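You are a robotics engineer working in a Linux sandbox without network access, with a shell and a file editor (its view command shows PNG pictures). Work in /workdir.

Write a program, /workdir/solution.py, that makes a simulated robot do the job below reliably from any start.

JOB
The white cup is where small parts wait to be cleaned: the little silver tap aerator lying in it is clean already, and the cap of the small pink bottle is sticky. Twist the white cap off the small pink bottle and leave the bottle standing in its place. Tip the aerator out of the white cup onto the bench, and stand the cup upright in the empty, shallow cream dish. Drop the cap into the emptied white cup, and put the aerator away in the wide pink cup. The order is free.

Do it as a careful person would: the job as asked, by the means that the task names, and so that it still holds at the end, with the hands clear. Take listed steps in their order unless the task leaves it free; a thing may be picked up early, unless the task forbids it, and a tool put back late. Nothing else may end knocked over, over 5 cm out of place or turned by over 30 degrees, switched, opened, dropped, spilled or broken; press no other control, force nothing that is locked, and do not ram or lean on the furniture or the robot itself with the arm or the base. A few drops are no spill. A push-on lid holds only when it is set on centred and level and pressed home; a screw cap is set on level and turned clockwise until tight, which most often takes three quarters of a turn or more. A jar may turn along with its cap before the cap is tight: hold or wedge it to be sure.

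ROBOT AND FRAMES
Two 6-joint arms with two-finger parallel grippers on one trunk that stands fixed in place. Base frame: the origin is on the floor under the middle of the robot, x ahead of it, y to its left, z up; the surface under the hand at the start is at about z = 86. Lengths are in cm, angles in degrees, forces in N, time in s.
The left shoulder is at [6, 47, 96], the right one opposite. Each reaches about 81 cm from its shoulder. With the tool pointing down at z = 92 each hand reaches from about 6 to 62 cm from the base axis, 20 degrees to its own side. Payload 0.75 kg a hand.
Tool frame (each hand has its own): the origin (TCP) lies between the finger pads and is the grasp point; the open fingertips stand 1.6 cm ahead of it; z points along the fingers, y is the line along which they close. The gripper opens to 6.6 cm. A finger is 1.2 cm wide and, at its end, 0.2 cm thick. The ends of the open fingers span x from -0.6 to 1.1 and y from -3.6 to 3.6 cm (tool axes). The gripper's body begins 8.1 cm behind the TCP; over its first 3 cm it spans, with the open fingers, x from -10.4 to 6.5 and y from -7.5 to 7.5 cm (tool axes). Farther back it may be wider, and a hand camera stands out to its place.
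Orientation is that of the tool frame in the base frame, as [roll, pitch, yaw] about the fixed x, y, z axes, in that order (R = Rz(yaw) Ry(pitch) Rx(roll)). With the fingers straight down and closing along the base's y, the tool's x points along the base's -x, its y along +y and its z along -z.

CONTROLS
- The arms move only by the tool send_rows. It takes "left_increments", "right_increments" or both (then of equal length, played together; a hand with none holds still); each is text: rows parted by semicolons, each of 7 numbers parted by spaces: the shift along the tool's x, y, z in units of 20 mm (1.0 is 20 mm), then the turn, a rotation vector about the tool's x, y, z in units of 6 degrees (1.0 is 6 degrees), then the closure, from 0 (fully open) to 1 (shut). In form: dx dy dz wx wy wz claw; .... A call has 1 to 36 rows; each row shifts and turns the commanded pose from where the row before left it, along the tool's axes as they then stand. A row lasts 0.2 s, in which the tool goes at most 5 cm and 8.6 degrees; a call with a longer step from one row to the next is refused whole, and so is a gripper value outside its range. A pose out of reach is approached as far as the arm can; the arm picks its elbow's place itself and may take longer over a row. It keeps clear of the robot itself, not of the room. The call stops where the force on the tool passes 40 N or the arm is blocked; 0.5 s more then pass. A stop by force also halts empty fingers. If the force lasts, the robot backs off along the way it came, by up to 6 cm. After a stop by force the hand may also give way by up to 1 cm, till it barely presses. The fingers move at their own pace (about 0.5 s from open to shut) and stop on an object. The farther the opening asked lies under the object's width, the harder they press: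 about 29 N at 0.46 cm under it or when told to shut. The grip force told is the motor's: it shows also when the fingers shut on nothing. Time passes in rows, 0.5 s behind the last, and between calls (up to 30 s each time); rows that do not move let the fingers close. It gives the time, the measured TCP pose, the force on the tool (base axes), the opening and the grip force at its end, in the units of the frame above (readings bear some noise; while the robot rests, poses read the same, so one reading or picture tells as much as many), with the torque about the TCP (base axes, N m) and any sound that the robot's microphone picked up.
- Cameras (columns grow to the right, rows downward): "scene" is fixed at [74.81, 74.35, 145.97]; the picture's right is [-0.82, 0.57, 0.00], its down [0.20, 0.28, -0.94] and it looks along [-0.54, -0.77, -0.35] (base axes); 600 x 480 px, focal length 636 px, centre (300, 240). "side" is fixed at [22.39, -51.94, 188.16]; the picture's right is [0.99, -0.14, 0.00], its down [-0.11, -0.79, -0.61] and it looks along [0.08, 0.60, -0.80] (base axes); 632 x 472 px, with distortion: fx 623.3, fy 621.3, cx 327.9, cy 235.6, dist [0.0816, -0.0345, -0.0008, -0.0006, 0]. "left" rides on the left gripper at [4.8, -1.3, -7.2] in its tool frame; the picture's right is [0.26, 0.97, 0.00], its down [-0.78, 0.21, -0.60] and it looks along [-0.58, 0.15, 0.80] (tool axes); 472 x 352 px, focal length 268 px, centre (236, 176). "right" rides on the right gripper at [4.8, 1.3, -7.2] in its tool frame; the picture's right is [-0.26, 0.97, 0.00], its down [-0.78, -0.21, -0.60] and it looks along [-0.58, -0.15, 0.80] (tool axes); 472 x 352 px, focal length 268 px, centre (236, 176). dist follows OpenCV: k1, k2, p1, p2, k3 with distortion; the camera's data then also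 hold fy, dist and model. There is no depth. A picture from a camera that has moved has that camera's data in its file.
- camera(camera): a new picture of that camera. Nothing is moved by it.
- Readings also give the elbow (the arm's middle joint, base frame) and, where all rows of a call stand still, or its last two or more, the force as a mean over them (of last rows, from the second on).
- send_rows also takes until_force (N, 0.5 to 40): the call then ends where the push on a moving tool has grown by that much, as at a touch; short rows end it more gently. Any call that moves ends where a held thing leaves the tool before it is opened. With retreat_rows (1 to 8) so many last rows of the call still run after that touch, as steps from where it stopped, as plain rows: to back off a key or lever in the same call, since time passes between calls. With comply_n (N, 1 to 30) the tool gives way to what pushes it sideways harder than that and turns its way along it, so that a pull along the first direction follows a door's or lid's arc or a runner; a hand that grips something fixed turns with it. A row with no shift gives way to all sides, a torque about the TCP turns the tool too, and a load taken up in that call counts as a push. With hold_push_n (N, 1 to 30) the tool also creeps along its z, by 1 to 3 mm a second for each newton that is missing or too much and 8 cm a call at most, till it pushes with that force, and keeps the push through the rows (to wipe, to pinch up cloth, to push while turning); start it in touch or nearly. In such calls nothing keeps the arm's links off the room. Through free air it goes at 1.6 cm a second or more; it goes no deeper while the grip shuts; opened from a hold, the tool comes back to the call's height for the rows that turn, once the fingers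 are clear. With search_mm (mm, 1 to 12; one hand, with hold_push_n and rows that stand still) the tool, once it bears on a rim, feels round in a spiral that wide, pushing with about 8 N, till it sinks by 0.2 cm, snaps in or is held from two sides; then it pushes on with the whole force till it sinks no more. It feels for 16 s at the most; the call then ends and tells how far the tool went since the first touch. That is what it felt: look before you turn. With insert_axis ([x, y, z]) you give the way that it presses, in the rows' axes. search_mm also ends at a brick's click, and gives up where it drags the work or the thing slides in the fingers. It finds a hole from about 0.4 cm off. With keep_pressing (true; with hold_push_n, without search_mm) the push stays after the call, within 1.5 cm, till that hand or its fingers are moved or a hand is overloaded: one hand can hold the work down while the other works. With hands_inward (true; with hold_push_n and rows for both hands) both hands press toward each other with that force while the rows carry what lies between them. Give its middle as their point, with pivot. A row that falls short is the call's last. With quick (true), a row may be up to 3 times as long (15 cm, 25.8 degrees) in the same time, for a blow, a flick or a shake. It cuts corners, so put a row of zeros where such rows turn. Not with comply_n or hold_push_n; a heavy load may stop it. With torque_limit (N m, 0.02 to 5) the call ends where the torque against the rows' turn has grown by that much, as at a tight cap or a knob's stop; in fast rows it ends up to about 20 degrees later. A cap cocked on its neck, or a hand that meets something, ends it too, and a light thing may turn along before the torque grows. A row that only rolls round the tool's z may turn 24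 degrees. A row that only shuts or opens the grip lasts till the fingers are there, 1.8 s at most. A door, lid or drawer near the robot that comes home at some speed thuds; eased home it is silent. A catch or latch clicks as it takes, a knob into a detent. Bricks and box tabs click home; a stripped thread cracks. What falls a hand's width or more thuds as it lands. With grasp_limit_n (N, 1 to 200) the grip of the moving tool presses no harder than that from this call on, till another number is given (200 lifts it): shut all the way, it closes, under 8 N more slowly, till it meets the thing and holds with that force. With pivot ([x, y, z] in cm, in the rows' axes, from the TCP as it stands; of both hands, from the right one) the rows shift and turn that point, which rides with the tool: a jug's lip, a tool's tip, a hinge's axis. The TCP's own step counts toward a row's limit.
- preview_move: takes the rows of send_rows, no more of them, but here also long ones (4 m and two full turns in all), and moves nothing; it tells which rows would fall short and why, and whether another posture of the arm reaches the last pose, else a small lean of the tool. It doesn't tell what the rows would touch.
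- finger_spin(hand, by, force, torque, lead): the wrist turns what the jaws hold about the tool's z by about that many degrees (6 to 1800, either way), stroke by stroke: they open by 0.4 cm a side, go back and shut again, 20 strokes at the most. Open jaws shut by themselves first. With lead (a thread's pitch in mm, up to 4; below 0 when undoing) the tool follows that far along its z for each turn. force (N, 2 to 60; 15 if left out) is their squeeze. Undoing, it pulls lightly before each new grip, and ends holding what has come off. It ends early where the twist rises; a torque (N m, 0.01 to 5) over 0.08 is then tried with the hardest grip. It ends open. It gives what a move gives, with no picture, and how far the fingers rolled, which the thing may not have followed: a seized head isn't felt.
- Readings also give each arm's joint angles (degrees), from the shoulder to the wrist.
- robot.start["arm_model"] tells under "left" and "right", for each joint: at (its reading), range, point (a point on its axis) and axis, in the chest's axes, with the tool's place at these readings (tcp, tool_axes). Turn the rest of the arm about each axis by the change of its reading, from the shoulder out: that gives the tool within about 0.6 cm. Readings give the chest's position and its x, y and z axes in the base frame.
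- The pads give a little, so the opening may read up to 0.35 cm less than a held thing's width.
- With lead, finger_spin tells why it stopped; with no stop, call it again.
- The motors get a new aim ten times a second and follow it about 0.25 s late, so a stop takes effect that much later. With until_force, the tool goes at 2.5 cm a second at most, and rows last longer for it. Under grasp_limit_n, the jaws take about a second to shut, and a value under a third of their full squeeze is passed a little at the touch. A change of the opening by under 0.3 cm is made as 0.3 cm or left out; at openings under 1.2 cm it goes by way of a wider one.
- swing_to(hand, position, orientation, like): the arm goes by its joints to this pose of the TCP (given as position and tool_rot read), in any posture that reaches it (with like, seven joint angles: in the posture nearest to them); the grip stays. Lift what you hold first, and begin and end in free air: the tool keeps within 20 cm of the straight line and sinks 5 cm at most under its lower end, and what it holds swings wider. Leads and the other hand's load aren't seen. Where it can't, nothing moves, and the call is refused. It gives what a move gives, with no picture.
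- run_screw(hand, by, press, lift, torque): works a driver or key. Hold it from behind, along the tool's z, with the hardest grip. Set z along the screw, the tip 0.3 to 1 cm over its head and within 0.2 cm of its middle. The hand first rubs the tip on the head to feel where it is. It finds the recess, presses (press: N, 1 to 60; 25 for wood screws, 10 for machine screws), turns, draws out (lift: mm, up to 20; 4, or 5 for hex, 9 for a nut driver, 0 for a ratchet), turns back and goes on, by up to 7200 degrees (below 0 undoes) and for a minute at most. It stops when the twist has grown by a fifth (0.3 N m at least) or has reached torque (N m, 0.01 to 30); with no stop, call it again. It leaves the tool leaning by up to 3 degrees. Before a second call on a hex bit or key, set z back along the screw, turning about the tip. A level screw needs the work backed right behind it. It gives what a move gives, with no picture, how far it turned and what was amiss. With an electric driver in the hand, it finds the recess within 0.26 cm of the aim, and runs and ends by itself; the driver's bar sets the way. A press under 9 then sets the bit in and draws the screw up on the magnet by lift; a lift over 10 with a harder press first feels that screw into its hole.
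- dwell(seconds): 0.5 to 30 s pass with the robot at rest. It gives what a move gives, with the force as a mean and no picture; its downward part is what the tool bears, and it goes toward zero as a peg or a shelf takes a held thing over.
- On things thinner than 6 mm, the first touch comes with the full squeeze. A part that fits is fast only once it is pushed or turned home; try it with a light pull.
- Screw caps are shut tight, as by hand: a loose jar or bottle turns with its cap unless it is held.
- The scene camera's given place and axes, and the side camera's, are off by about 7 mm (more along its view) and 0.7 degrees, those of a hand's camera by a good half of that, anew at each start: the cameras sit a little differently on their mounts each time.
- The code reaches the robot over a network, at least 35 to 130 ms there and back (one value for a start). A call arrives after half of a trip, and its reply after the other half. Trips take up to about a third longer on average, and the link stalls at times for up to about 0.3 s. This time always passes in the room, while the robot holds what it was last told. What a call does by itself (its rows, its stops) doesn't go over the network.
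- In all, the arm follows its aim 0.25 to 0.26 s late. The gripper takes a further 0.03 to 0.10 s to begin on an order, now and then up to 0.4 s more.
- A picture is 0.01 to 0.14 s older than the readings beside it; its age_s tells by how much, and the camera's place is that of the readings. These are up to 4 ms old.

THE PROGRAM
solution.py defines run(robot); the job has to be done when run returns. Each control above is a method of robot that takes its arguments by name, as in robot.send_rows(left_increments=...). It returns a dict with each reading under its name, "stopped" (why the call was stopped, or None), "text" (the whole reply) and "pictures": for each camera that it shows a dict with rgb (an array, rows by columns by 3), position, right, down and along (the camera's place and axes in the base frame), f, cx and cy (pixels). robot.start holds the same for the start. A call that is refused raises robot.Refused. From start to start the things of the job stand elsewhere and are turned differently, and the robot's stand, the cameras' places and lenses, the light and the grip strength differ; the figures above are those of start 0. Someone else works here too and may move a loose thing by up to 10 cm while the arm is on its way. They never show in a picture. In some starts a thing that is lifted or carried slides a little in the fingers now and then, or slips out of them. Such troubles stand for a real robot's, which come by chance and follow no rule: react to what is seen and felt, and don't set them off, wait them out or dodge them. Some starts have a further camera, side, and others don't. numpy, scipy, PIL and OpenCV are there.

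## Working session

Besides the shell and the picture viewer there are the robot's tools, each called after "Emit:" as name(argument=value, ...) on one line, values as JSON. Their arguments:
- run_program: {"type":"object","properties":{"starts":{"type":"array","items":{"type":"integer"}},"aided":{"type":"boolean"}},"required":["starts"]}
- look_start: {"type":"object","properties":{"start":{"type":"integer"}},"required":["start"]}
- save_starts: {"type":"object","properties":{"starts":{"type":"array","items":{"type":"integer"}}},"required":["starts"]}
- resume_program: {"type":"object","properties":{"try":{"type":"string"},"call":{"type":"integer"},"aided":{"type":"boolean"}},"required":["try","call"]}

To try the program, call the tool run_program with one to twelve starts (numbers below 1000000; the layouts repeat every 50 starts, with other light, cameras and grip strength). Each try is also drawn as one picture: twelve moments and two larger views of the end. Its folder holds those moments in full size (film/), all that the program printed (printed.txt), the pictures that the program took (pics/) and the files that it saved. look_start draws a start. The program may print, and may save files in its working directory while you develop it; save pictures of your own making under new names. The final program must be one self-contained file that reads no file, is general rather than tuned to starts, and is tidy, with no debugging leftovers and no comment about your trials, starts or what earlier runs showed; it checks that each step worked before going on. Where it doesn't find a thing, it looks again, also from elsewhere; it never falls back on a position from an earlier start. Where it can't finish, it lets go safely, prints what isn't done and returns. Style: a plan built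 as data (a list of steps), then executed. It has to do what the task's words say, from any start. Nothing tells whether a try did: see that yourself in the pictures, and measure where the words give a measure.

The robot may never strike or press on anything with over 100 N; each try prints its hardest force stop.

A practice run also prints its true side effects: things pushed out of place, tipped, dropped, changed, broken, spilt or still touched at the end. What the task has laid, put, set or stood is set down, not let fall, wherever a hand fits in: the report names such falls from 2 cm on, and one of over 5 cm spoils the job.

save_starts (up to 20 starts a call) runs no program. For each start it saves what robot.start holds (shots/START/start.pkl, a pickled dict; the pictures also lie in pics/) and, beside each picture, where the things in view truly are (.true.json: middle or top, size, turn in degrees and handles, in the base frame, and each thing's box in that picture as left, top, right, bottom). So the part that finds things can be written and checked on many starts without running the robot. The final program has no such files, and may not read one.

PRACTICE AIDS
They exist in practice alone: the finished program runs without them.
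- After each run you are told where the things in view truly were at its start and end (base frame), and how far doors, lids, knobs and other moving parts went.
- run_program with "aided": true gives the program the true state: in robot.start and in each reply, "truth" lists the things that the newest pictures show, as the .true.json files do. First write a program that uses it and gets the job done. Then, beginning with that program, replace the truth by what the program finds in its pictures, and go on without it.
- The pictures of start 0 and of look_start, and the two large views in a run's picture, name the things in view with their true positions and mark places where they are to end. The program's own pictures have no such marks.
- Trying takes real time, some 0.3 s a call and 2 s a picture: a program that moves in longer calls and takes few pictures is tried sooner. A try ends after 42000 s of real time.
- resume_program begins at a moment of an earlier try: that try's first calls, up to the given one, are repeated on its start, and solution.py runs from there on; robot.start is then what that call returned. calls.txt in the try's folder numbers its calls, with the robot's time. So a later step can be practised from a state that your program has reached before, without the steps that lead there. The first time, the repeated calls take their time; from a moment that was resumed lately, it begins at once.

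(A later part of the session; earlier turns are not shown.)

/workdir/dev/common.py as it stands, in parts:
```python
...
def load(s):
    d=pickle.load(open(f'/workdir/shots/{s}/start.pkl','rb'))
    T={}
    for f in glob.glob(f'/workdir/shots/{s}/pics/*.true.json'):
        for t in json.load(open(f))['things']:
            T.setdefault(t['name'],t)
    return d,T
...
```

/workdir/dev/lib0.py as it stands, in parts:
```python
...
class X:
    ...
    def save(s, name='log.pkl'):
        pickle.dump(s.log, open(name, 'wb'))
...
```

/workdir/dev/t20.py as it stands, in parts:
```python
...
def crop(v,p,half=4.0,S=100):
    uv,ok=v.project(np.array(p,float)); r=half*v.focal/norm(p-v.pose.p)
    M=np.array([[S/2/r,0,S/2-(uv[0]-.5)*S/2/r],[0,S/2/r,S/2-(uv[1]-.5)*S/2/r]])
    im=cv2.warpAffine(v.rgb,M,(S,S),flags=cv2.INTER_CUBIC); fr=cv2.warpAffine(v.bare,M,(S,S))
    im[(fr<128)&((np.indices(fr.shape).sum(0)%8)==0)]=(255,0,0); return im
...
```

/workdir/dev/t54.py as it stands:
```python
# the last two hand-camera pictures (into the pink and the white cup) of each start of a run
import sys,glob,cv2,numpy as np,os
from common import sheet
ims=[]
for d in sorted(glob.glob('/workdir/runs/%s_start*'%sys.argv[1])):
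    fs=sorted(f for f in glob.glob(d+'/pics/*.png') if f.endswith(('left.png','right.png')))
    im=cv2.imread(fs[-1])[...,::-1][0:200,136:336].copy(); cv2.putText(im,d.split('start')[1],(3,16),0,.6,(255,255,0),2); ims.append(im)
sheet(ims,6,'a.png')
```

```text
truly, at the start (base frame, cm): mini rose water bottle middle [35.0, -10.0, 90.0], turned -90.0 degrees; rinsing cup middle [23.2, -33.1, 89.5], turned -72.0 degrees; care bench front strip top [33.0, 2.0, 86.0], turned -90.0 degrees; trinket dish middle [52.6, -22.5, 86.8], turned -5.0 degrees; mini rose water bottle cap middle [35.0, -10.0, 93.7], turned -90.0 degrees; tap aerator middle [23.2, -33.1, 87.1], turned -72.0 degrees; mixing cup middle [37.4, 15.2, 89.0], turned -128.0 degrees; battery tester spring contact middle [30.1, -57.6, 89.0], slid to -0.0 (shut 0.0, open 0.3); tablet crusher lever middle [53.0, -42.6, 94.8], turned to -70.0 degrees (shut -70.0, open 8.0); battery tester middle [33.2, -60.0, 87.8], turned -90.0 degrees; battery tester test button middle [34.8, -63.0, 88.2], slid to -0.0 (shut 0.0, open 0.2); saline pod middle [53.2, 43.5, 86.9], turned -4.0 degrees; tablet crusher middle [53.0, -46.0, 87.6], turned 0.0 degrees; saline pod middle [53.2, 39.9, 86.9], turned -1.0 degrees; calcium tablet middle [51.0, -58.8, 86.7], turned -90.0 degrees; saline pod middle [53.2, 36.3, 86.9], turned -3.0 degrees
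truly, at the end (base frame, cm): mini rose water bottle middle [35.0, -10.3, 90.0], turned -91.0 degrees; rinsing cup middle [52.4, -22.0, 89.9], turned 163.0 degrees; care bench front strip top [33.0, 2.0, 86.0], turned -90.0 degrees; trinket dish middle [52.6, -22.5, 86.8], turned -5.0 degrees; tap aerator middle [37.0, 15.3, 87.5], turned 0.0 degrees; mixing cup middle [37.0, 15.2, 89.0], turned -121.0 degrees; battery tester spring contact middle [30.1, -57.6, 89.0], slid to -0.0 (shut 0.0, open 0.3); tablet crusher lever middle [53.0, -42.6, 94.8], turned to -70.0 degrees (shut -70.0, open 8.0); battery tester middle [33.2, -60.0, 87.8], turned -90.0 degrees; battery tester test button middle [34.8, -63.0, 88.2], slid to -0.0 (shut 0.0, open 0.2); tablet crusher middle [53.0, -46.0, 87.6], turned 0.0 degrees; saline pod middle [53.2, 43.5, 86.9], turned -4.0 degrees; saline pod middle [53.2, 39.9, 86.9], turned -1.0 degrees; calcium tablet middle [51.0, -58.8, 86.7], turned -90.0 degrees; rechargeable battery middle [51.0, -33.0, 86.7], turned -105.0 degrees; saline pod middle [53.2, 36.3, 86.9], turned -3.0 degrees
truly, parts that move: battery tester spring contact slides from 0 (shut) to 3 (open) mm: -0 at the start, -0 to -0 on the way, -0 at the end; tablet crusher lever turns from -70 (shut) to 8 (open) degrees: -70 at the start, -70 to -70 on the way, -70 at the end; battery tester test button slides from 0 (shut) to 2 (open) mm: -0 at the start, -0 to -0 on the way, -0 at the end; electric toothbrush button slides from 0 (shut) to 2 (open) mm: -0 at the start, -0 to -0 on the way, -0 at the end; roller heater lid turns from 0 (shut) to 105 (open) degrees: -0 at the start, -0 to -0 on the way, -0 at the end; roller heater switch turns from -7 (shut) to 7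 (open) degrees: -7 at the start, -7 to -7 on the way, -7 at the end; nebuliser chamber lid turns from 0 (shut) to 105 (open) degrees: -0 at the start, -0 to -0 on the way, -0 at the end; cordless water flosser dial turns from 0 (shut) to 120 (open) degrees: 0 at the start, 0 to 0 on the way, 0 at the end
All steps are done.

start 43: the program ran to its end; ended at 585 s after 424 calls; force stops 0; side effects: none; picture: runs/018_start43/film.png
truly, at the start (base frame, cm): mini rose water bottle middle [40.0, -5.0, 90.0], turned -90.0 degrees; rinsing cup middle [43.3, -18.7, 89.5], turned -78.0 degrees; care bench front strip top [38.0, 7.0, 86.0], turned -90.0 degrees; trinket dish middle [61.1, -12.7, 86.8], turned 4.0 degrees; mini rose water bottle cap middle [40.0, -5.0, 93.7], turned -90.0 degrees; mixing cup middle [37.5, 12.3, 89.0], turned 129.0 degrees; battery tester spring contact middle [35.1, -52.6, 89.0], slid to -0.0 (shut 0.0, open 0.3); battery tester middle [38.2, -55.0, 87.8], turned -90.0 degrees; battery tester test button middle [39.8, -58.0, 88.2], slid to -0.0 (shut 0.0, open 0.2); tablet crusher lever middle [58.0, -37.6, 94.8], turned to -70.0 degrees (shut -70.0, open 8.0); calcium tablet middle [56.0, -53.8, 86.7], turned -90.0 degrees; saline pod middle [58.2, 48.5, 86.9], turned -4.0 degrees; saline pod middle [58.2, 44.9, 86.9], turned -1.0 degrees; saline pod middle [58.2, 41.3, 86.9], turned -3.0 degrees; calcium tablet middle [56.0, -57.0, 86.7], turned -90.0 degrees; tablet dish middle [56.0, -57.0, 86.6], turned -90.0 degrees
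truly, at the end (base frame, cm): mini rose water bottle middle [40.0, -5.1, 90.0], turned -90.0 degrees; rinsing cup middle [61.2, -12.5, 89.9], turned -89.0 degrees; care bench front strip top [38.0, 7.0, 86.0], turned -90.0 degrees; trinket dish middle [61.1, -12.7, 86.8], turned 4.0 degrees; tap aerator middle [37.1, 10.6, 87.1], turned 24.0 degrees; mixing cup middle [37.5, 12.2, 89.0], turned 129.0 degrees; battery tester spring contact middle [35.1, -52.6, 89.0], slid to -0.0 (shut 0.0, open 0.3); battery tester middle [38.2, -55.0, 87.8], turned -90.0 degrees; battery tester test button middle [39.8, -58.0, 88.2], slid to -0.0 (shut 0.0, open 0.2); tablet crusher lever middle [58.0, -37.6, 94.8], turned to -70.0 degrees (shut -70.0, open 8.0); calcium tablet middle [56.0, -53.8, 86.7], turned -90.0 degrees; saline pod middle [58.2, 48.5, 86.9], turned -4.0 degrees; saline pod middle [58.2, 44.9, 86.9], turned -1.0 degrees; calcium tablet middle [56.0, -57.0, 86.7], turned -90.0 degrees; saline pod middle [58.2, 41.3, 86.9], turned -3.0 degrees; tablet dish middle [56.0, -57.0, 86.6], turned -90.0 degrees
truly, parts that move: battery tester spring contact slides from 0 (shut) to 3 (open) mm: -0 at the start, -0 to -0 on the way, -0 at the end; battery tester test button slides from 0 (shut) to 2 (open) mm: -0 at the start, -0 to -0 on the way, -0 at the end; tablet crusher lever turns from -70 (shut) to 8 (open) degrees: -70 at the start, -70 to -70 on the way, -70 at the end; electric toothbrush button slides from 0 (shut) to 2 (open) mm: -0 at the start, -0 to -0 on the way, -0 at the end; roller heater lid turns from 0 (shut) to 105 (open) degrees: -0 at the start, -0 to -0 on the way, -0 at the end; roller heater switch turns from -7 (shut) to 7 (open) degrees: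 -7 at the start, -7 to -7 on the way, -7 at the end; cordless water flosser dial turns from 0 (shut) to 120 (open) degrees: 0 at the start, 0 to 0 on the way, 0 at the end; battery charger switch turns from -7 (shut) to 7 (open) degrees: -7 at the start, -7 to -7 on the way, -7 at the end
All steps are done.
```

```bash
cd /workdir/dev; for d in ../runs/018_start*; do echo "$(basename $d): $(tr '\n' ' ' < $d/printed.txt | cut -c1-200) side=$(ls $d/pics | grep -c side.png)"; done; python3 t54.py 018; sed -n '20,23p' ../runs/018_start42/calls.txt | cut -c1-160
```

```text
018_start32: All steps are done.  side=32
018_start33: All steps are done.  side=30
018_start34: All steps are done.  side=33
018_start35: All steps are done.  side=30
018_start36: All steps are done.  side=33
018_start37: All steps are done.  side=32
018_start38: All steps are done.  side=35
018_start39: All steps are done.  side=30
018_start40: All steps are done.  side=35
018_start41: All steps are done.  side=29
018_start42: All steps are done.  side=30
018_start43: All steps are done.  side=30
20 35.3 s send_rows
21 36.4 s dwell
22 36.7 s camera
23 38.9 s send_rows
```

View /workdir/view/a.png

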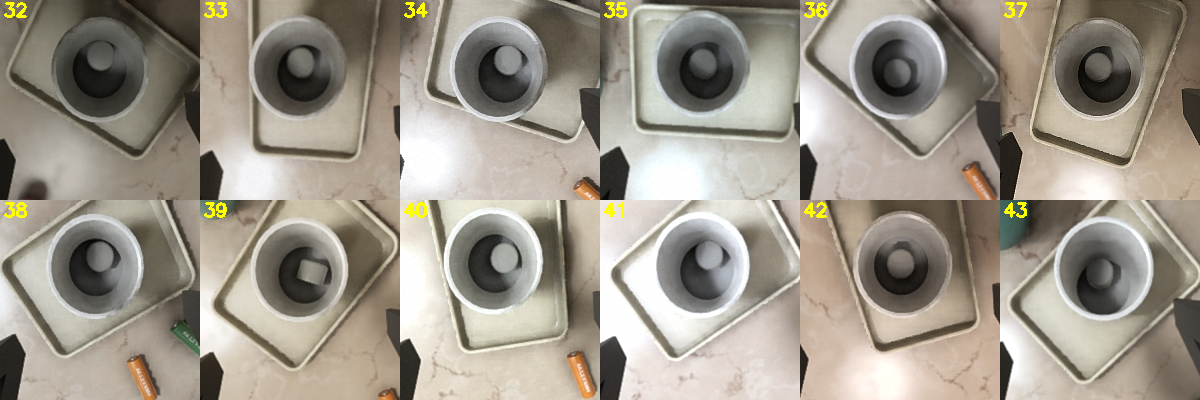

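```bash
cd /workdir; md5sum solution.py; wc -l solution.py; grep -n "open(\|pickle\|truth\|imwrite\|\.save(" solution.py | head
```

```text
90605c30cc0ad1cee312233843ba8afb  solution.py
1948 solution.py
```

Emit:
run_program(starts=[44,45,46,47,48,49], aided=false)

```text
start 44: the program ran to its end; ended at 633 s after 430 calls; force stops 0; side effects: none; picture: runs/019_start44/film.png
truly, at the start (base frame, cm): mini rose water bottle middle [40.0, -10.0, 90.0], turned -90.0 degrees; rinsing cup middle [31.2, -23.4, 89.5], turned -21.0 degrees; care bench front strip top [38.0, 2.0, 86.0], turned -90.0 degrees; trinket dish middle [55.4, -21.3, 86.8], turned -94.0 degrees; mini rose water bottle cap middle [40.0, -10.0, 93.7], turned -90.0 degrees; mixing cup middle [42.0, 22.4, 89.0], turned 77.0 degrees; battery tester spring contact middle [35.1, -57.6, 89.0], slid to -0.0 (shut 0.0, open 0.3); battery tester middle [38.2, -60.0, 87.8], turned -90.0 degrees; battery tester test button middle [39.8, -63.0, 88.2], slid to -0.0 (shut 0.0, open 0.2); tablet crusher lever middle [58.0, -42.6, 94.8], turned to -70.0 degrees (shut -70.0, open 8.0); saline pod middle [58.2, 43.5, 86.9], turned -4.0 degrees; tablet crusher middle [58.0, -46.0, 87.6], turned 0.0 degrees; calcium tablet middle [56.0, -58.8, 86.7], turned -90.0 degrees; saline pod middle [58.2, 39.9, 86.9], turned -1.0 degrees; rechargeable battery middle [56.0, -33.0, 86.7], turned -105.0 degrees; saline pod middle [58.2, 36.3, 86.9], turned -3.0 degrees
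truly, at the end (base frame, cm): mini rose water bottle middle [40.0, -10.3, 90.0], turned -90.0 degrees; rinsing cup middle [53.8, -20.1, 89.9], turned -127.0 degrees; care bench front strip top [38.0, 2.0, 86.0], turned -90.0 degrees; trinket dish middle [55.4, -21.3, 86.8], turned -94.0 degrees; tap aerator middle [42.0, 22.4, 87.1], turned 73.0 degrees; mixing cup middle [42.0, 22.4, 89.0], turned 77.0 degrees; battery tester spring contact middle [35.1, -57.6, 89.0], slid to -0.0 (shut 0.0, open 0.3); battery tester middle [38.2, -60.0, 87.8], turned -90.0 degrees; battery tester test button middle [39.8, -63.0, 88.2], slid to -0.0 (shut 0.0, open 0.2); tablet crusher lever middle [58.0, -42.6, 94.8], turned to -70.0 degrees (shut -70.0, open 8.0); tablet crusher middle [58.0, -46.0, 87.6], turned 0.0 degrees; saline pod middle [58.2, 43.5, 86.9], turned -4.0 degrees; calcium tablet middle [56.0, -58.8, 86.7], turned -90.0 degrees; saline pod middle [58.2, 39.9, 86.9], turned -1.0 degrees; rechargeable battery middle [56.0, -33.0, 86.7], turned -105.0 degrees; calcium tablet middle [56.0, -62.0, 86.7], turned -90.0 degrees
truly, parts that move: battery tester spring contact slides from 0 (shut) to 3 (open) mm: -0 at the start, -0 to -0 on the way, -0 at the end; battery tester test button slides from 0 (shut) to 2 (open) mm: -0 at the start, -0 to -0 on the way, -0 at the end; tablet crusher lever turns from -70 (shut) to 8 (open) degrees: -70 at the start, -70 to -70 on the way, -70 at the end; electric toothbrush button slides from 0 (shut) to 2 (open) mm: -0 at the start, -0 to -0 on the way, -0 at the end; roller heater lid turns from 0 (shut) to 105 (open) degrees: -0 at the start, -0 to -0 on the way, -0 at the end; roller heater switch turns from -7 (shut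) to 7 (open) degrees: -7 at the start, -7 to -7 on the way, -7 at the end; nebuliser chamber lid turns from 0 (shut) to 105 (open) degrees: -0 at the start, -0 to -0 on the way, -0 at the end; cordless water flosser dial turns from 0 (shut) to 120 (open) degrees: 0 at the start, 0 to 0 on the way, 0 at the end
All steps are done.

start 45: the program ran to its end; ended at 630 s after 434 calls; force stops 0; side effects: none; picture: runs/019_start45/film.png
truly, at the start (base frame, cm): mini rose water bottle middle [35.0, -5.0, 90.0], turned -90.0 degrees; rinsing cup middle [38.9, -27.9, 89.5], turned -15.0 degrees; care bench front strip top [33.0, 7.0, 86.0], turned -90.0 degrees; trinket dish middle [51.8, -14.7, 86.8], turned 25.0 degrees; mini rose water bottle cap middle [35.0, -5.0, 93.7], turned -90.0 degrees; mixing cup middle [36.6, 7.4, 89.0], turned 130.0 degrees; battery tester spring contact middle [30.1, -52.6, 89.0], slid to -0.0 (shut 0.0, open 0.3); battery tester middle [33.2, -55.0, 87.8], turned -90.0 degrees; battery tester test button middle [34.8, -58.0, 88.2], slid to -0.0 (shut 0.0, open 0.2); tablet crusher lever middle [53.0, -37.6, 94.8], turned to -70.0 degrees (shut -70.0, open 8.0); calcium tablet middle [51.0, -53.8, 86.7], turned -90.0 degrees; saline pod middle [53.2, 48.5, 86.9], turned -4.0 degrees; saline pod middle [53.2, 44.9, 86.9], turned -1.0 degrees; saline pod middle [53.2, 41.3, 86.9], turned -3.0 degrees; calcium tablet middle [51.0, -57.0, 86.7], turned -90.0 degrees; saline pod tray middle [53.0, 43.0, 86.9], turned -87.0 degrees
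truly, at the end (base frame, cm): mini rose water bottle middle [34.9, -5.1, 90.0], turned -90.0 degrees; rinsing cup middle [51.3, -14.4, 89.9], turned 29.0 degrees; care bench front strip top [33.0, 7.0, 86.0], turned -90.0 degrees; trinket dish middle [51.8, -14.7, 86.8], turned 25.0 degrees; tap aerator middle [36.6, 7.3, 87.1], turned 15.0 degrees; mixing cup middle [36.6, 7.4, 89.0], turned 130.0 degrees; battery tester spring contact middle [30.1, -52.6, 89.0], slid to -0.0 (shut 0.0, open 0.3); battery tester middle [33.2, -55.0, 87.8], turned -90.0 degrees; battery tester test button middle [34.8, -58.0, 88.2], slid to -0.0 (shut 0.0, open 0.2); tablet crusher lever middle [53.0, -37.6, 94.8], turned to -70.0 degrees (shut -70.0, open 8.0); calcium tablet middle [51.0, -53.8, 86.7], turned -90.0 degrees; saline pod middle [53.2, 48.5, 86.9], turned -4.0 degrees; saline pod middle [53.2, 44.9, 86.9], turned -1.0 degrees; calcium tablet middle [51.0, -57.0, 86.7], turned -90.0 degrees; saline pod middle [53.2, 41.3, 86.9], turned -3.0 degrees; saline pod tray middle [53.0, 43.0, 86.9], turned -87.0 degrees
truly, parts that move: battery tester spring contact slides from 0 (shut) to 3 (open) mm: -0 at the start, -0 to -0 on the way, -0 at the end; battery tester test button slides from 0 (shut) to 2 (open) mm: -0 at the start, -0 to -0 on the way, -0 at the end; tablet crusher lever turns from -70 (shut) to 8 (open) degrees: -70 at the start, -70 to -70 on the way, -70 at the end; electric toothbrush button slides from 0 (shut) to 2 (open) mm: -0 at the start, -0 to -0 on the way, -0 at the end; roller heater lid turns from 0 (shut) to 105 (open) degrees: -0 at the start, -0 to -0 on the way, -0 at the end; roller heater switch turns from -7 (shut) to 7 (open) degrees: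 -7 at the start, -7 to -7 on the way, -7 at the end; cordless water flosser dial turns from 0 (shut) to 120 (open) degrees: 0 at the start, 0 to 0 on the way, 0 at the end; battery charger switch turns from -7 (shut) to 7 (open) degrees: -7 at the start, -7 to -7 on the way, -7 at the end
All steps are done.

start 46: the program ran to its end; ended at 599 s after 418 calls; force stops 0; side effects: none; picture: runs/019_start46/film.png
truly, at the start (base frame, cm): mini rose water bottle middle [35.0, 0.0, 90.0], turned -90.0 degrees; rinsing cup middle [26.3, -17.4, 89.5], turned 38.0 degrees; care bench front strip top [33.0, 12.0, 86.0], turned -90.0 degrees; trinket dish middle [50.7, -10.3, 86.8], turned -24.0 degrees; mini rose water bottle cap middle [35.0, 0.0, 93.7], turned -90.0 degrees; tap aerator middle [26.3, -17.4, 87.1], turned 38.0 degrees; mixing cup middle [39.8, 8.8, 89.0], turned 30.0 degrees; battery tester spring contact middle [30.1, -47.6, 89.0], slid to -0.0 (shut 0.0, open 0.3); battery tester test button middle [34.8, -53.0, 88.2], slid to -0.0 (shut 0.0, open 0.2); battery tester middle [33.2, -50.0, 87.8], turned -90.0 degrees; tablet crusher lever middle [53.0, -32.6, 94.8], turned to -70.0 degrees (shut -70.0, open 8.0); calcium tablet middle [51.0, -48.8, 86.7], turned -90.0 degrees; calcium tablet middle [51.0, -52.0, 86.7], turned -90.0 degrees; tablet dish middle [51.0, -52.0, 86.6], turned -90.0 degrees; saline pod middle [53.2, 46.3, 86.9], turned -3.0 degrees; saline pod middle [53.2, 49.9, 86.9], turned -1.0 degrees
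truly, at the end (base frame, cm): mini rose water bottle middle [35.0, 0.0, 90.0], turned -90.0 degrees; rinsing cup middle [50.7, -10.1, 89.9], turned 98.0 degrees; care bench front strip top [33.0, 12.0, 86.0], turned -90.0 degrees; trinket dish middle [50.7, -10.3, 86.8], turned -25.0 degrees; mini rose water bottle cap middle [50.6, -10.2, 87.5], turned 84.0 degrees; tap aerator middle [40.1, 8.5, 87.1], turned -64.0 degrees; mixing cup middle [39.8, 8.8, 89.0], turned 31.0 degrees; battery tester spring contact middle [30.1, -47.6, 89.0], slid to -0.0 (shut 0.0, open 0.3); battery tester test button middle [34.8, -53.0, 88.2], slid to -0.0 (shut 0.0, open 0.2); battery tester middle [33.2, -50.0, 87.8], turned -90.0 degrees; tablet crusher lever middle [53.0, -32.6, 94.8], turned to -70.0 degrees (shut -70.0, open 8.0); calcium tablet middle [51.0, -48.8, 86.7], turned -90.0 degrees; calcium tablet middle [51.0, -52.0, 86.7], turned -90.0 degrees; tablet dish middle [51.0, -52.0, 86.6], turned -90.0 degrees; saline pod middle [53.2, 46.3, 86.9], turned -3.0 degrees; calcium tablet middle [51.0, -55.2, 86.7], turned -90.0 degrees
truly, parts that move: battery tester spring contact slides from 0 (shut) to 3 (open) mm: -0 at the start, -0 to -0 on the way, -0 at the end; battery tester test button slides from 0 (shut) to 2 (open) mm: -0 at the start, -0 to -0 on the way, -0 at the end; tablet crusher lever turns from -70 (shut) to 8 (open) degrees: -70 at the start, -70 to -70 on the way, -70 at the end; electric toothbrush button slides from 0 (shut) to 2 (open) mm: -0 at the start, -0 to -0 on the way, -0 at the end; roller heater lid turns from 0 (shut) to 105 (open) degrees: -0 at the start, -0 to -0 on the way, -0 at the end; roller heater switch turns from -7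 (shut) to 7 (open) degrees: -7 at the start, -7 to -7 on the way, -7 at the end; cordless water flosser dial turns from 0 (shut) to 120 (open) degrees: 0 at the start, 0 to 0 on the way, 0 at the end; battery charger switch turns from -7 (shut) to 7 (open) degrees: -7 at the start, -7 to -7 on the way, -7 at the end
All steps are done.

start 47: the program ran to its end; ended at 636 s after 457 calls; force stops 0; side effects: none; picture: runs/019_start47/film.png
truly, at the start (base frame, cm): mini rose water bottle middle [35.0, 0.0, 90.0], turned -90.0 degrees; rinsing cup middle [40.9, -22.9, 89.5], turned 173.0 degrees; care bench front strip top [33.0, 12.0, 86.0], turned -90.0 degrees; trinket dish middle [50.2, -7.7, 86.8], turned 6.0 degrees; mini rose water bottle cap middle [35.0, 0.0, 93.7], turned -90.0 degrees; tap aerator middle [40.9, -22.9, 87.1], turned 173.0 degrees; mixing cup middle [38.8, 31.0, 89.0], turned 115.0 degrees; battery tester spring contact middle [30.1, -47.6, 89.0], slid to -0.0 (shut 0.0, open 0.3); battery tester test button middle [34.8, -53.0, 88.2], slid to -0.0 (shut 0.0, open 0.2); battery tester middle [33.2, -50.0, 87.8], turned -90.0 degrees; tablet crusher lever middle [53.0, -32.6, 94.8], turned to -70.0 degrees (shut -70.0, open 8.0); calcium tablet middle [51.0, -48.8, 86.7], turned -90.0 degrees; calcium tablet middle [51.0, -52.0, 86.7], turned -90.0 degrees; tablet dish middle [51.0, -52.0, 86.6], turned -90.0 degrees; saline pod middle [53.2, 46.3, 86.9], turned -3.0 degrees; calcium tablet middle [51.0, -55.2, 86.7], turned -90.0 degrees
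truly, at the end (base frame, cm): mini rose water bottle middle [34.8, -0.4, 90.0], turned -90.0 degrees; rinsing cup middle [50.3, -7.2, 89.9], turned -107.0 degrees; care bench front strip top [33.0, 12.0, 86.0], turned -90.0 degrees; trinket dish middle [50.2, -7.7, 86.8], turned 5.0 degrees; mini rose water bottle cap middle [51.3, -7.1, 87.5], turned 66.0 degrees; tap aerator middle [37.5, 32.0, 87.1], turned -105.0 degrees; mixing cup middle [38.7, 30.9, 89.0], turned 117.0 degrees; battery tester spring contact middle [30.1, -47.6, 89.0], slid to -0.0 (shut 0.0, open 0.3); battery tester test button middle [34.8, -53.0, 88.2], slid to -0.0 (shut 0.0, open 0.2); battery tester middle [33.2, -50.0, 87.8], turned -90.0 degrees; tablet crusher lever middle [53.0, -32.6, 94.8], turned to -70.0 degrees (shut -70.0, open 8.0); calcium tablet middle [51.0, -48.8, 86.7], turned -90.0 degrees; calcium tablet middle [51.0, -52.0, 86.7], turned -90.0 degrees; tablet dish middle [51.0, -52.0, 86.6], turned -90.0 degrees; calcium tablet middle [51.0, -55.2, 86.7], turned -90.0 degrees; saline pod middle [53.2, 46.3, 86.9], turned -3.0 degrees
truly, parts that move: battery tester spring contact slides from 0 (shut) to 3 (open) mm: -0 at the start, -0 to -0 on the way, -0 at the end; battery tester test button slides from 0 (shut) to 2 (open) mm: -0 at the start, -0 to -0 on the way, -0 at the end; tablet crusher lever turns from -70 (shut) to 8 (open) degrees: -70 at the start, -70 to -70 on the way, -70 at the end; electric toothbrush button slides from 0 (shut) to 2 (open) mm: -0 at the start, -0 to -0 on the way, -0 at the end; roller heater lid turns from 0 (shut) to 105 (open) degrees: -0 at the start, -0 to -0 on the way, -0 at the end; roller heater switch turns from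 -7 (shut) to 7 (open) degrees: -7 at the start, -7 to -7 on the way, -7 at the end; cordless water flosser dial turns from 0 (shut) to 120 (open) degrees: 0 at the start, 0 to 0 on the way, 0 at the end; battery charger switch turns from -7 (shut) to 7 (open) degrees: -7 at the start, -7 to -7 on the way, -7 at the end
All steps are done.

start 48: the program ran to its end; ended at 611 s after 441 calls; force stops 0; side effects: none; picture: runs/019_start48/film.png
truly, at the start (base frame, cm): mini rose water bottle middle [35.0, -5.0, 90.0], turned -90.0 degrees; rinsing cup middle [31.7, -33.7, 89.5], turned -72.0 degrees; care bench front strip top [33.0, 7.0, 86.0], turned -90.0 degrees; trinket dish middle [47.4, -15.6, 86.8], turned 26.0 degrees; mini rose water bottle cap middle [35.0, -5.0, 93.7], turned -90.0 degrees; tap aerator middle [31.7, -33.7, 87.1], turned -72.0 degrees; mixing cup middle [37.7, 22.4, 89.0], turned 36.0 degrees; battery tester spring contact middle [30.1, -52.6, 89.0], slid to -0.0 (shut 0.0, open 0.3); battery tester middle [33.2, -55.0, 87.8], turned -90.0 degrees; battery tester test button middle [34.8, -58.0, 88.2], slid to -0.0 (shut 0.0, open 0.2); tablet crusher lever middle [53.0, -37.6, 94.8], turned to -70.0 degrees (shut -70.0, open 8.0); calcium tablet middle [51.0, -53.8, 86.7], turned -90.0 degrees; saline pod middle [53.2, 48.5, 86.9], turned -4.0 degrees; saline pod middle [53.2, 44.9, 86.9], turned -1.0 degrees; calcium tablet middle [51.0, -57.0, 86.7], turned -90.0 degrees; saline pod middle [53.2, 41.3, 86.9], turned -3.0 degrees
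truly, at the end (base frame, cm): mini rose water bottle middle [35.0, -5.2, 90.0], turned -90.0 degrees; rinsing cup middle [47.2, -15.4, 89.9], turned -26.0 degrees; care bench front strip top [33.0, 7.0, 86.0], turned -90.0 degrees; trinket dish middle [47.4, -15.6, 86.8], turned 26.0 degrees; tap aerator middle [37.9, 22.5, 87.1], turned -37.0 degrees; mixing cup middle [37.7, 22.4, 89.0], turned 36.0 degrees; battery tester spring contact middle [30.1, -52.6, 89.0], slid to -0.0 (shut 0.0, open 0.3); battery tester middle [33.2, -55.0, 87.8], turned -90.0 degrees; battery tester test button middle [34.8, -58.0, 88.2], slid to -0.0 (shut 0.0, open 0.2); tablet crusher lever middle [53.0, -37.6, 94.8], turned to -70.0 degrees (shut -70.0, open 8.0); calcium tablet middle [51.0, -53.8, 86.7], turned -90.0 degrees; saline pod middle [53.2, 48.5, 86.9], turned -4.0 degrees; saline pod middle [53.2, 44.9, 86.9], turned -1.0 degrees; calcium tablet middle [51.0, -57.0, 86.7], turned -90.0 degrees; saline pod middle [53.2, 41.3, 86.9], turned -3.0 degrees; tablet dish middle [51.0, -57.0, 86.6], turned -90.0 degrees
truly, parts that move: battery tester spring contact slides from 0 (shut) to 3 (open) mm: -0 at the start, -0 to -0 on the way, -0 at the end; battery tester test button slides from 0 (shut) to 2 (open) mm: -0 at the start, -0 to -0 on the way, -0 at the end; tablet crusher lever turns from -70 (shut) to 8 (open) degrees: -70 at the start, -70 to -70 on the way, -70 at the end; electric toothbrush button slides from 0 (shut) to 2 (open) mm: -0 at the start, -0 to -0 on the way, -0 at the end; roller heater lid turns from 0 (shut) to 105 (open) degrees: -0 at the start, -0 to -0 on the way, -0 at the end; roller heater switch turns from -7 (shut) to 7 (open) degrees: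 -7 at the start, -7 to -7 on the way, -7 at the end; cordless water flosser dial turns from 0 (shut) to 120 (open) degrees: 0 at the start, 0 to 0 on the way, 0 at the end; battery charger switch turns from -7 (shut) to 7 (open) degrees: -7 at the start, -7 to -7 on the way, -7 at the end
All steps are done.

start 49: the program ran to its end; ended at 579 s after 411 calls; force stops 0; side effects: none; picture: runs/019_start49/film.png
truly, at the start (base frame, cm): mini rose water bottle middle [35.0, -10.0, 90.0], turned -90.0 degrees; rinsing cup middle [35.1, -39.7, 89.5], turned 100.0 degrees; care bench front strip top [33.0, 2.0, 86.0], turned -90.0 degrees; trinket dish middle [50.3, -21.0, 86.8], turned -162.0 degrees; mini rose water bottle cap middle [35.0, -10.0, 93.7], turned -90.0 degrees; tap aerator middle [35.1, -39.7, 87.1], turned 100.0 degrees; mixing cup middle [45.3, 20.2, 89.0], turned 172.0 degrees; battery tester spring contact middle [30.1, -57.6, 89.0], slid to -0.0 (shut 0.0, open 0.3); tablet crusher lever middle [53.0, -42.6, 94.8], turned to -70.0 degrees (shut -70.0, open 8.0); battery tester middle [33.2, -60.0, 87.8], turned -90.0 degrees; battery tester test button middle [34.8, -63.0, 88.2], slid to -0.0 (shut 0.0, open 0.2); saline pod middle [53.2, 43.5, 86.9], turned -4.0 degrees; tablet crusher middle [53.0, -46.0, 87.6], turned 0.0 degrees; saline pod middle [53.2, 39.9, 86.9], turned -1.0 degrees; calcium tablet middle [51.0, -58.8, 86.7], turned -90.0 degrees; saline pod middle [53.2, 36.3, 86.9], turned -3.0 degrees
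truly, at the end (base frame, cm): mini rose water bottle middle [35.2, -10.1, 90.0], turned -90.0 degrees; rinsing cup middle [50.5, -21.0, 89.9], turned 160.0 degrees; care bench front strip top [33.0, 2.0, 86.0], turned -90.0 degrees; trinket dish middle [50.3, -21.0, 86.8], turned -162.0 degrees; mini rose water bottle cap middle [50.5, -21.1, 87.5], turned 87.0 degrees; tap aerator middle [45.8, 20.2, 87.1], turned 30.0 degrees; mixing cup middle [45.3, 20.1, 89.0], turned 172.0 degrees; battery tester spring contact middle [30.1, -57.6, 89.0], slid to -0.0 (shut 0.0, open 0.3); tablet crusher lever middle [53.0, -42.6, 94.8], turned to -70.0 degrees (shut -70.0, open 8.0); battery tester middle [33.2, -60.0, 87.8], turned -90.0 degrees; battery tester test button middle [34.8, -63.0, 88.2], slid to -0.0 (shut 0.0, open 0.2); tablet crusher middle [53.0, -46.0, 87.6], turned 0.0 degrees; saline pod middle [53.2, 43.5, 86.9], turned -4.0 degrees; saline pod middle [53.2, 39.9, 86.9], turned -1.0 degrees; calcium tablet middle [51.0, -58.8, 86.7], turned -90.0 degrees; rechargeable battery middle [51.0, -33.0, 86.7], turned -105.0 degrees
truly, parts that move: battery tester spring contact slides from 0 (shut) to 3 (open) mm: -0 at the start, -0 to -0 on the way, -0 at the end; tablet crusher lever turns from -70 (shut) to 8 (open) degrees: -70 at the start, -70 to -70 on the way, -70 at the end; battery tester test button slides from 0 (shut) to 2 (open) mm: -0 at the start, -0 to -0 on the way, -0 at the end; electric toothbrush button slides from 0 (shut) to 2 (open) mm: -0 at the start, -0 to -0 on the way, -0 at the end; roller heater lid turns from 0 (shut) to 105 (open) degrees: -0 at the start, -0 to -0 on the way, -0 at the end; roller heater switch turns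 from -7 (shut) to 7 (open) degrees: -7 at the start, -7 to -7 on the way, -7 at the end; nebuliser chamber lid turns from 0 (shut) to 105 (open) degrees: -0 at the start, -0 to -0 on the way, -0 at the end; cordless water flosser dial turns from 0 (shut) to 120 (open) degrees: 0 at the start, 0 to 0 on the way, 0 at the end
All steps are done.
```

```bash
cd /workdir/dev; python3 t54.py 019; for s in 44 45 46 47 48 49; do echo "== $s"; cat ../runs/019_start$s/printed.txt; done; ls ../runs/019_start44 ../runs/019_start44/film; ls ../runs/019_start44/pics | tail -12
```

```text
== 44
All steps are done.
== 45
All steps are done.
== 46
All steps are done.
== 47
All steps are done.
== 48
All steps are done.
== 49
All steps are done.
../runs/019_start44:
calls.txt
film
film.png
pics
printed.txt
solution.py

../runs/019_start44/film:
00_0s.png
01_46s.png
02_109s.png
03_153s.png
04_220s.png
05_268s.png
06_372s.png
07_445s.png
08_528s.png
09_553s.png
10_596s.png
11_633s.png
446_scene.json
446_scene.png
447_side.json
447_side.png
449_right.json
449_right.png
450_scene.json
450_scene.png
451_side.json
451_side.png
457_right.json
457_right.png
```

View /workdir/view/a.png

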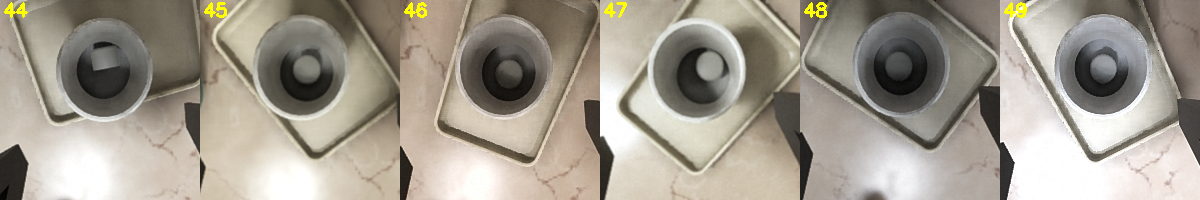

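View /workdir/runs/019_start44/film.png

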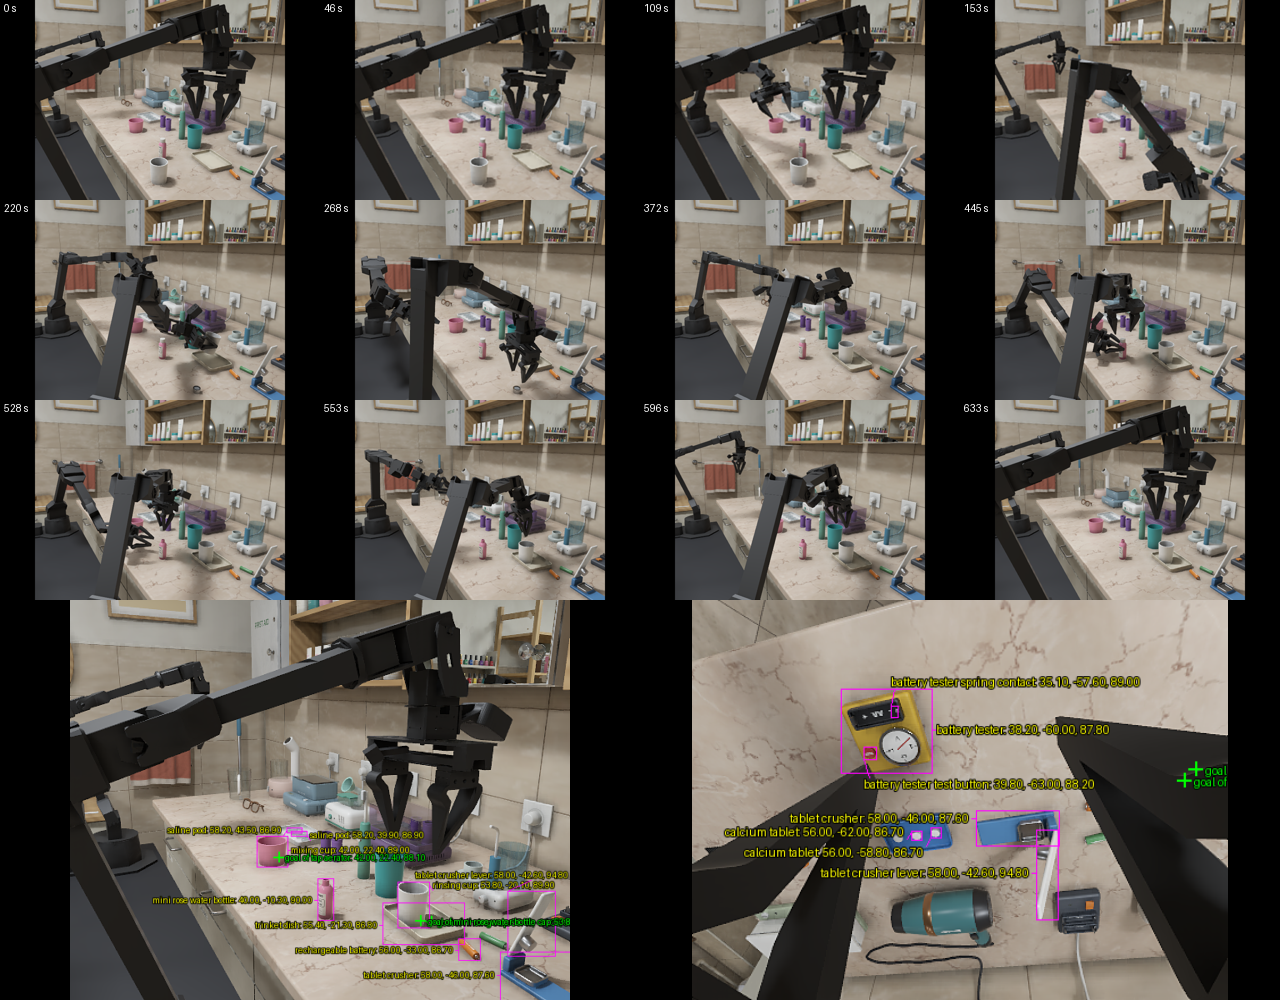

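```bash
cd /workdir; python3 - <<'E'
import json,numpy as np
from PIL import Image
d='runs/019_start44/pics/'
out=[]
for n in ['450_scene','451_side','457_right']:
    j=json.load(open(d+n+'.json')); im=Image.open(d+n+'.png').convert('RGB')
    c=j.get('camera',j)
    p=np.array([54.5,-20.6,88.0])-np.array(c['position'])
    z=p@np.array(c['along']); u=c['cx']+c['f']*(p@np.array(c['right']))/z; v=c['cy']+c['f']*(p@np.array(c['down']))/z
    r=int(c['f']*11/z)
    out.append(im.crop((int(u-r),int(v-r),int(u+r),int(v+r))).resize((420,420),Image.LANCZOS))
s=Image.new('RGB',(420*len(out),420))
for i,o in enumerate(out): s.paste(o,(420*i,0))
s.save('view/b44.png')
E
md5sum solution.py runs/019_start44/solution.py
```

```text
90605c30cc0ad1cee312233843ba8afb  solution.py
90605c30cc0ad1cee312233843ba8afb  runs/019_start44/solution.py
```

View /workdir/view/b44.png

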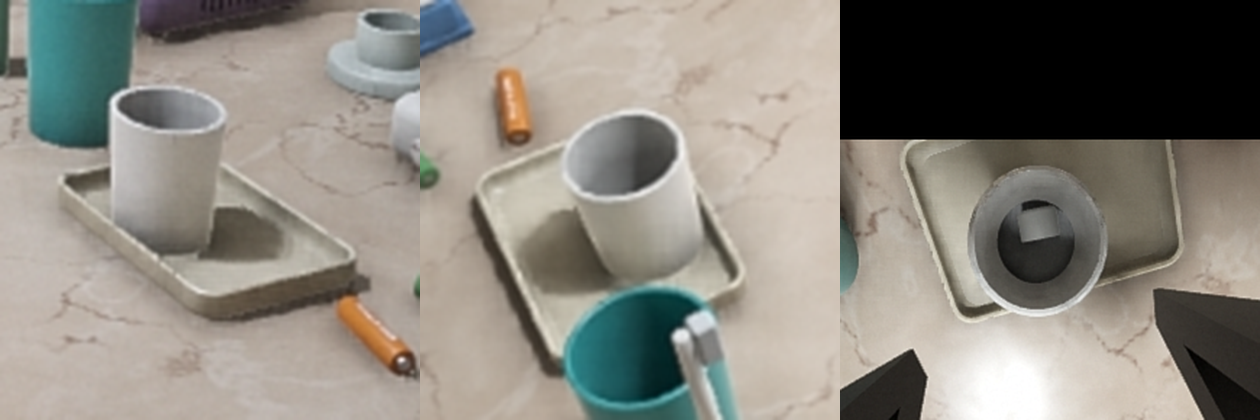

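```bash
cd /workdir/runs; for d in 018_start* 019_start*; do echo "$d side pictures: $(ls $d/pics | grep -c 'side.png'); printed: $(tr '\n' '|' < $d/printed.txt)"; done
```

```text
018_start32 side pictures: 32; printed: All steps are done.|
018_start33 side pictures: 30; printed: All steps are done.|
018_start34 side pictures: 33; printed: All steps are done.|
018_start35 side pictures: 30; printed: All steps are done.|
018_start36 side pictures: 33; printed: All steps are done.|
018_start37 side pictures: 32; printed: All steps are done.|
018_start38 side pictures: 35; printed: All steps are done.|
018_start39 side pictures: 30; printed: All steps are done.|
018_start40 side pictures: 35; printed: All steps are done.|
018_start41 side pictures: 29; printed: All steps are done.|
018_start42 side pictures: 30; printed: All steps are done.|
018_start43 side pictures: 30; printed: All steps are done.|
019_start44 side pictures: 31; printed: All steps are done.|
019_start45 side pictures: 30; printed: All steps are done.|
019_start46 side pictures: 30; printed: All steps are done.|
019_start47 side pictures: 33; printed: All steps are done.|
019_start48 side pictures: 31; printed: All steps are done.|
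019_start49 side pictures: 30; printed: All steps are done.|
```

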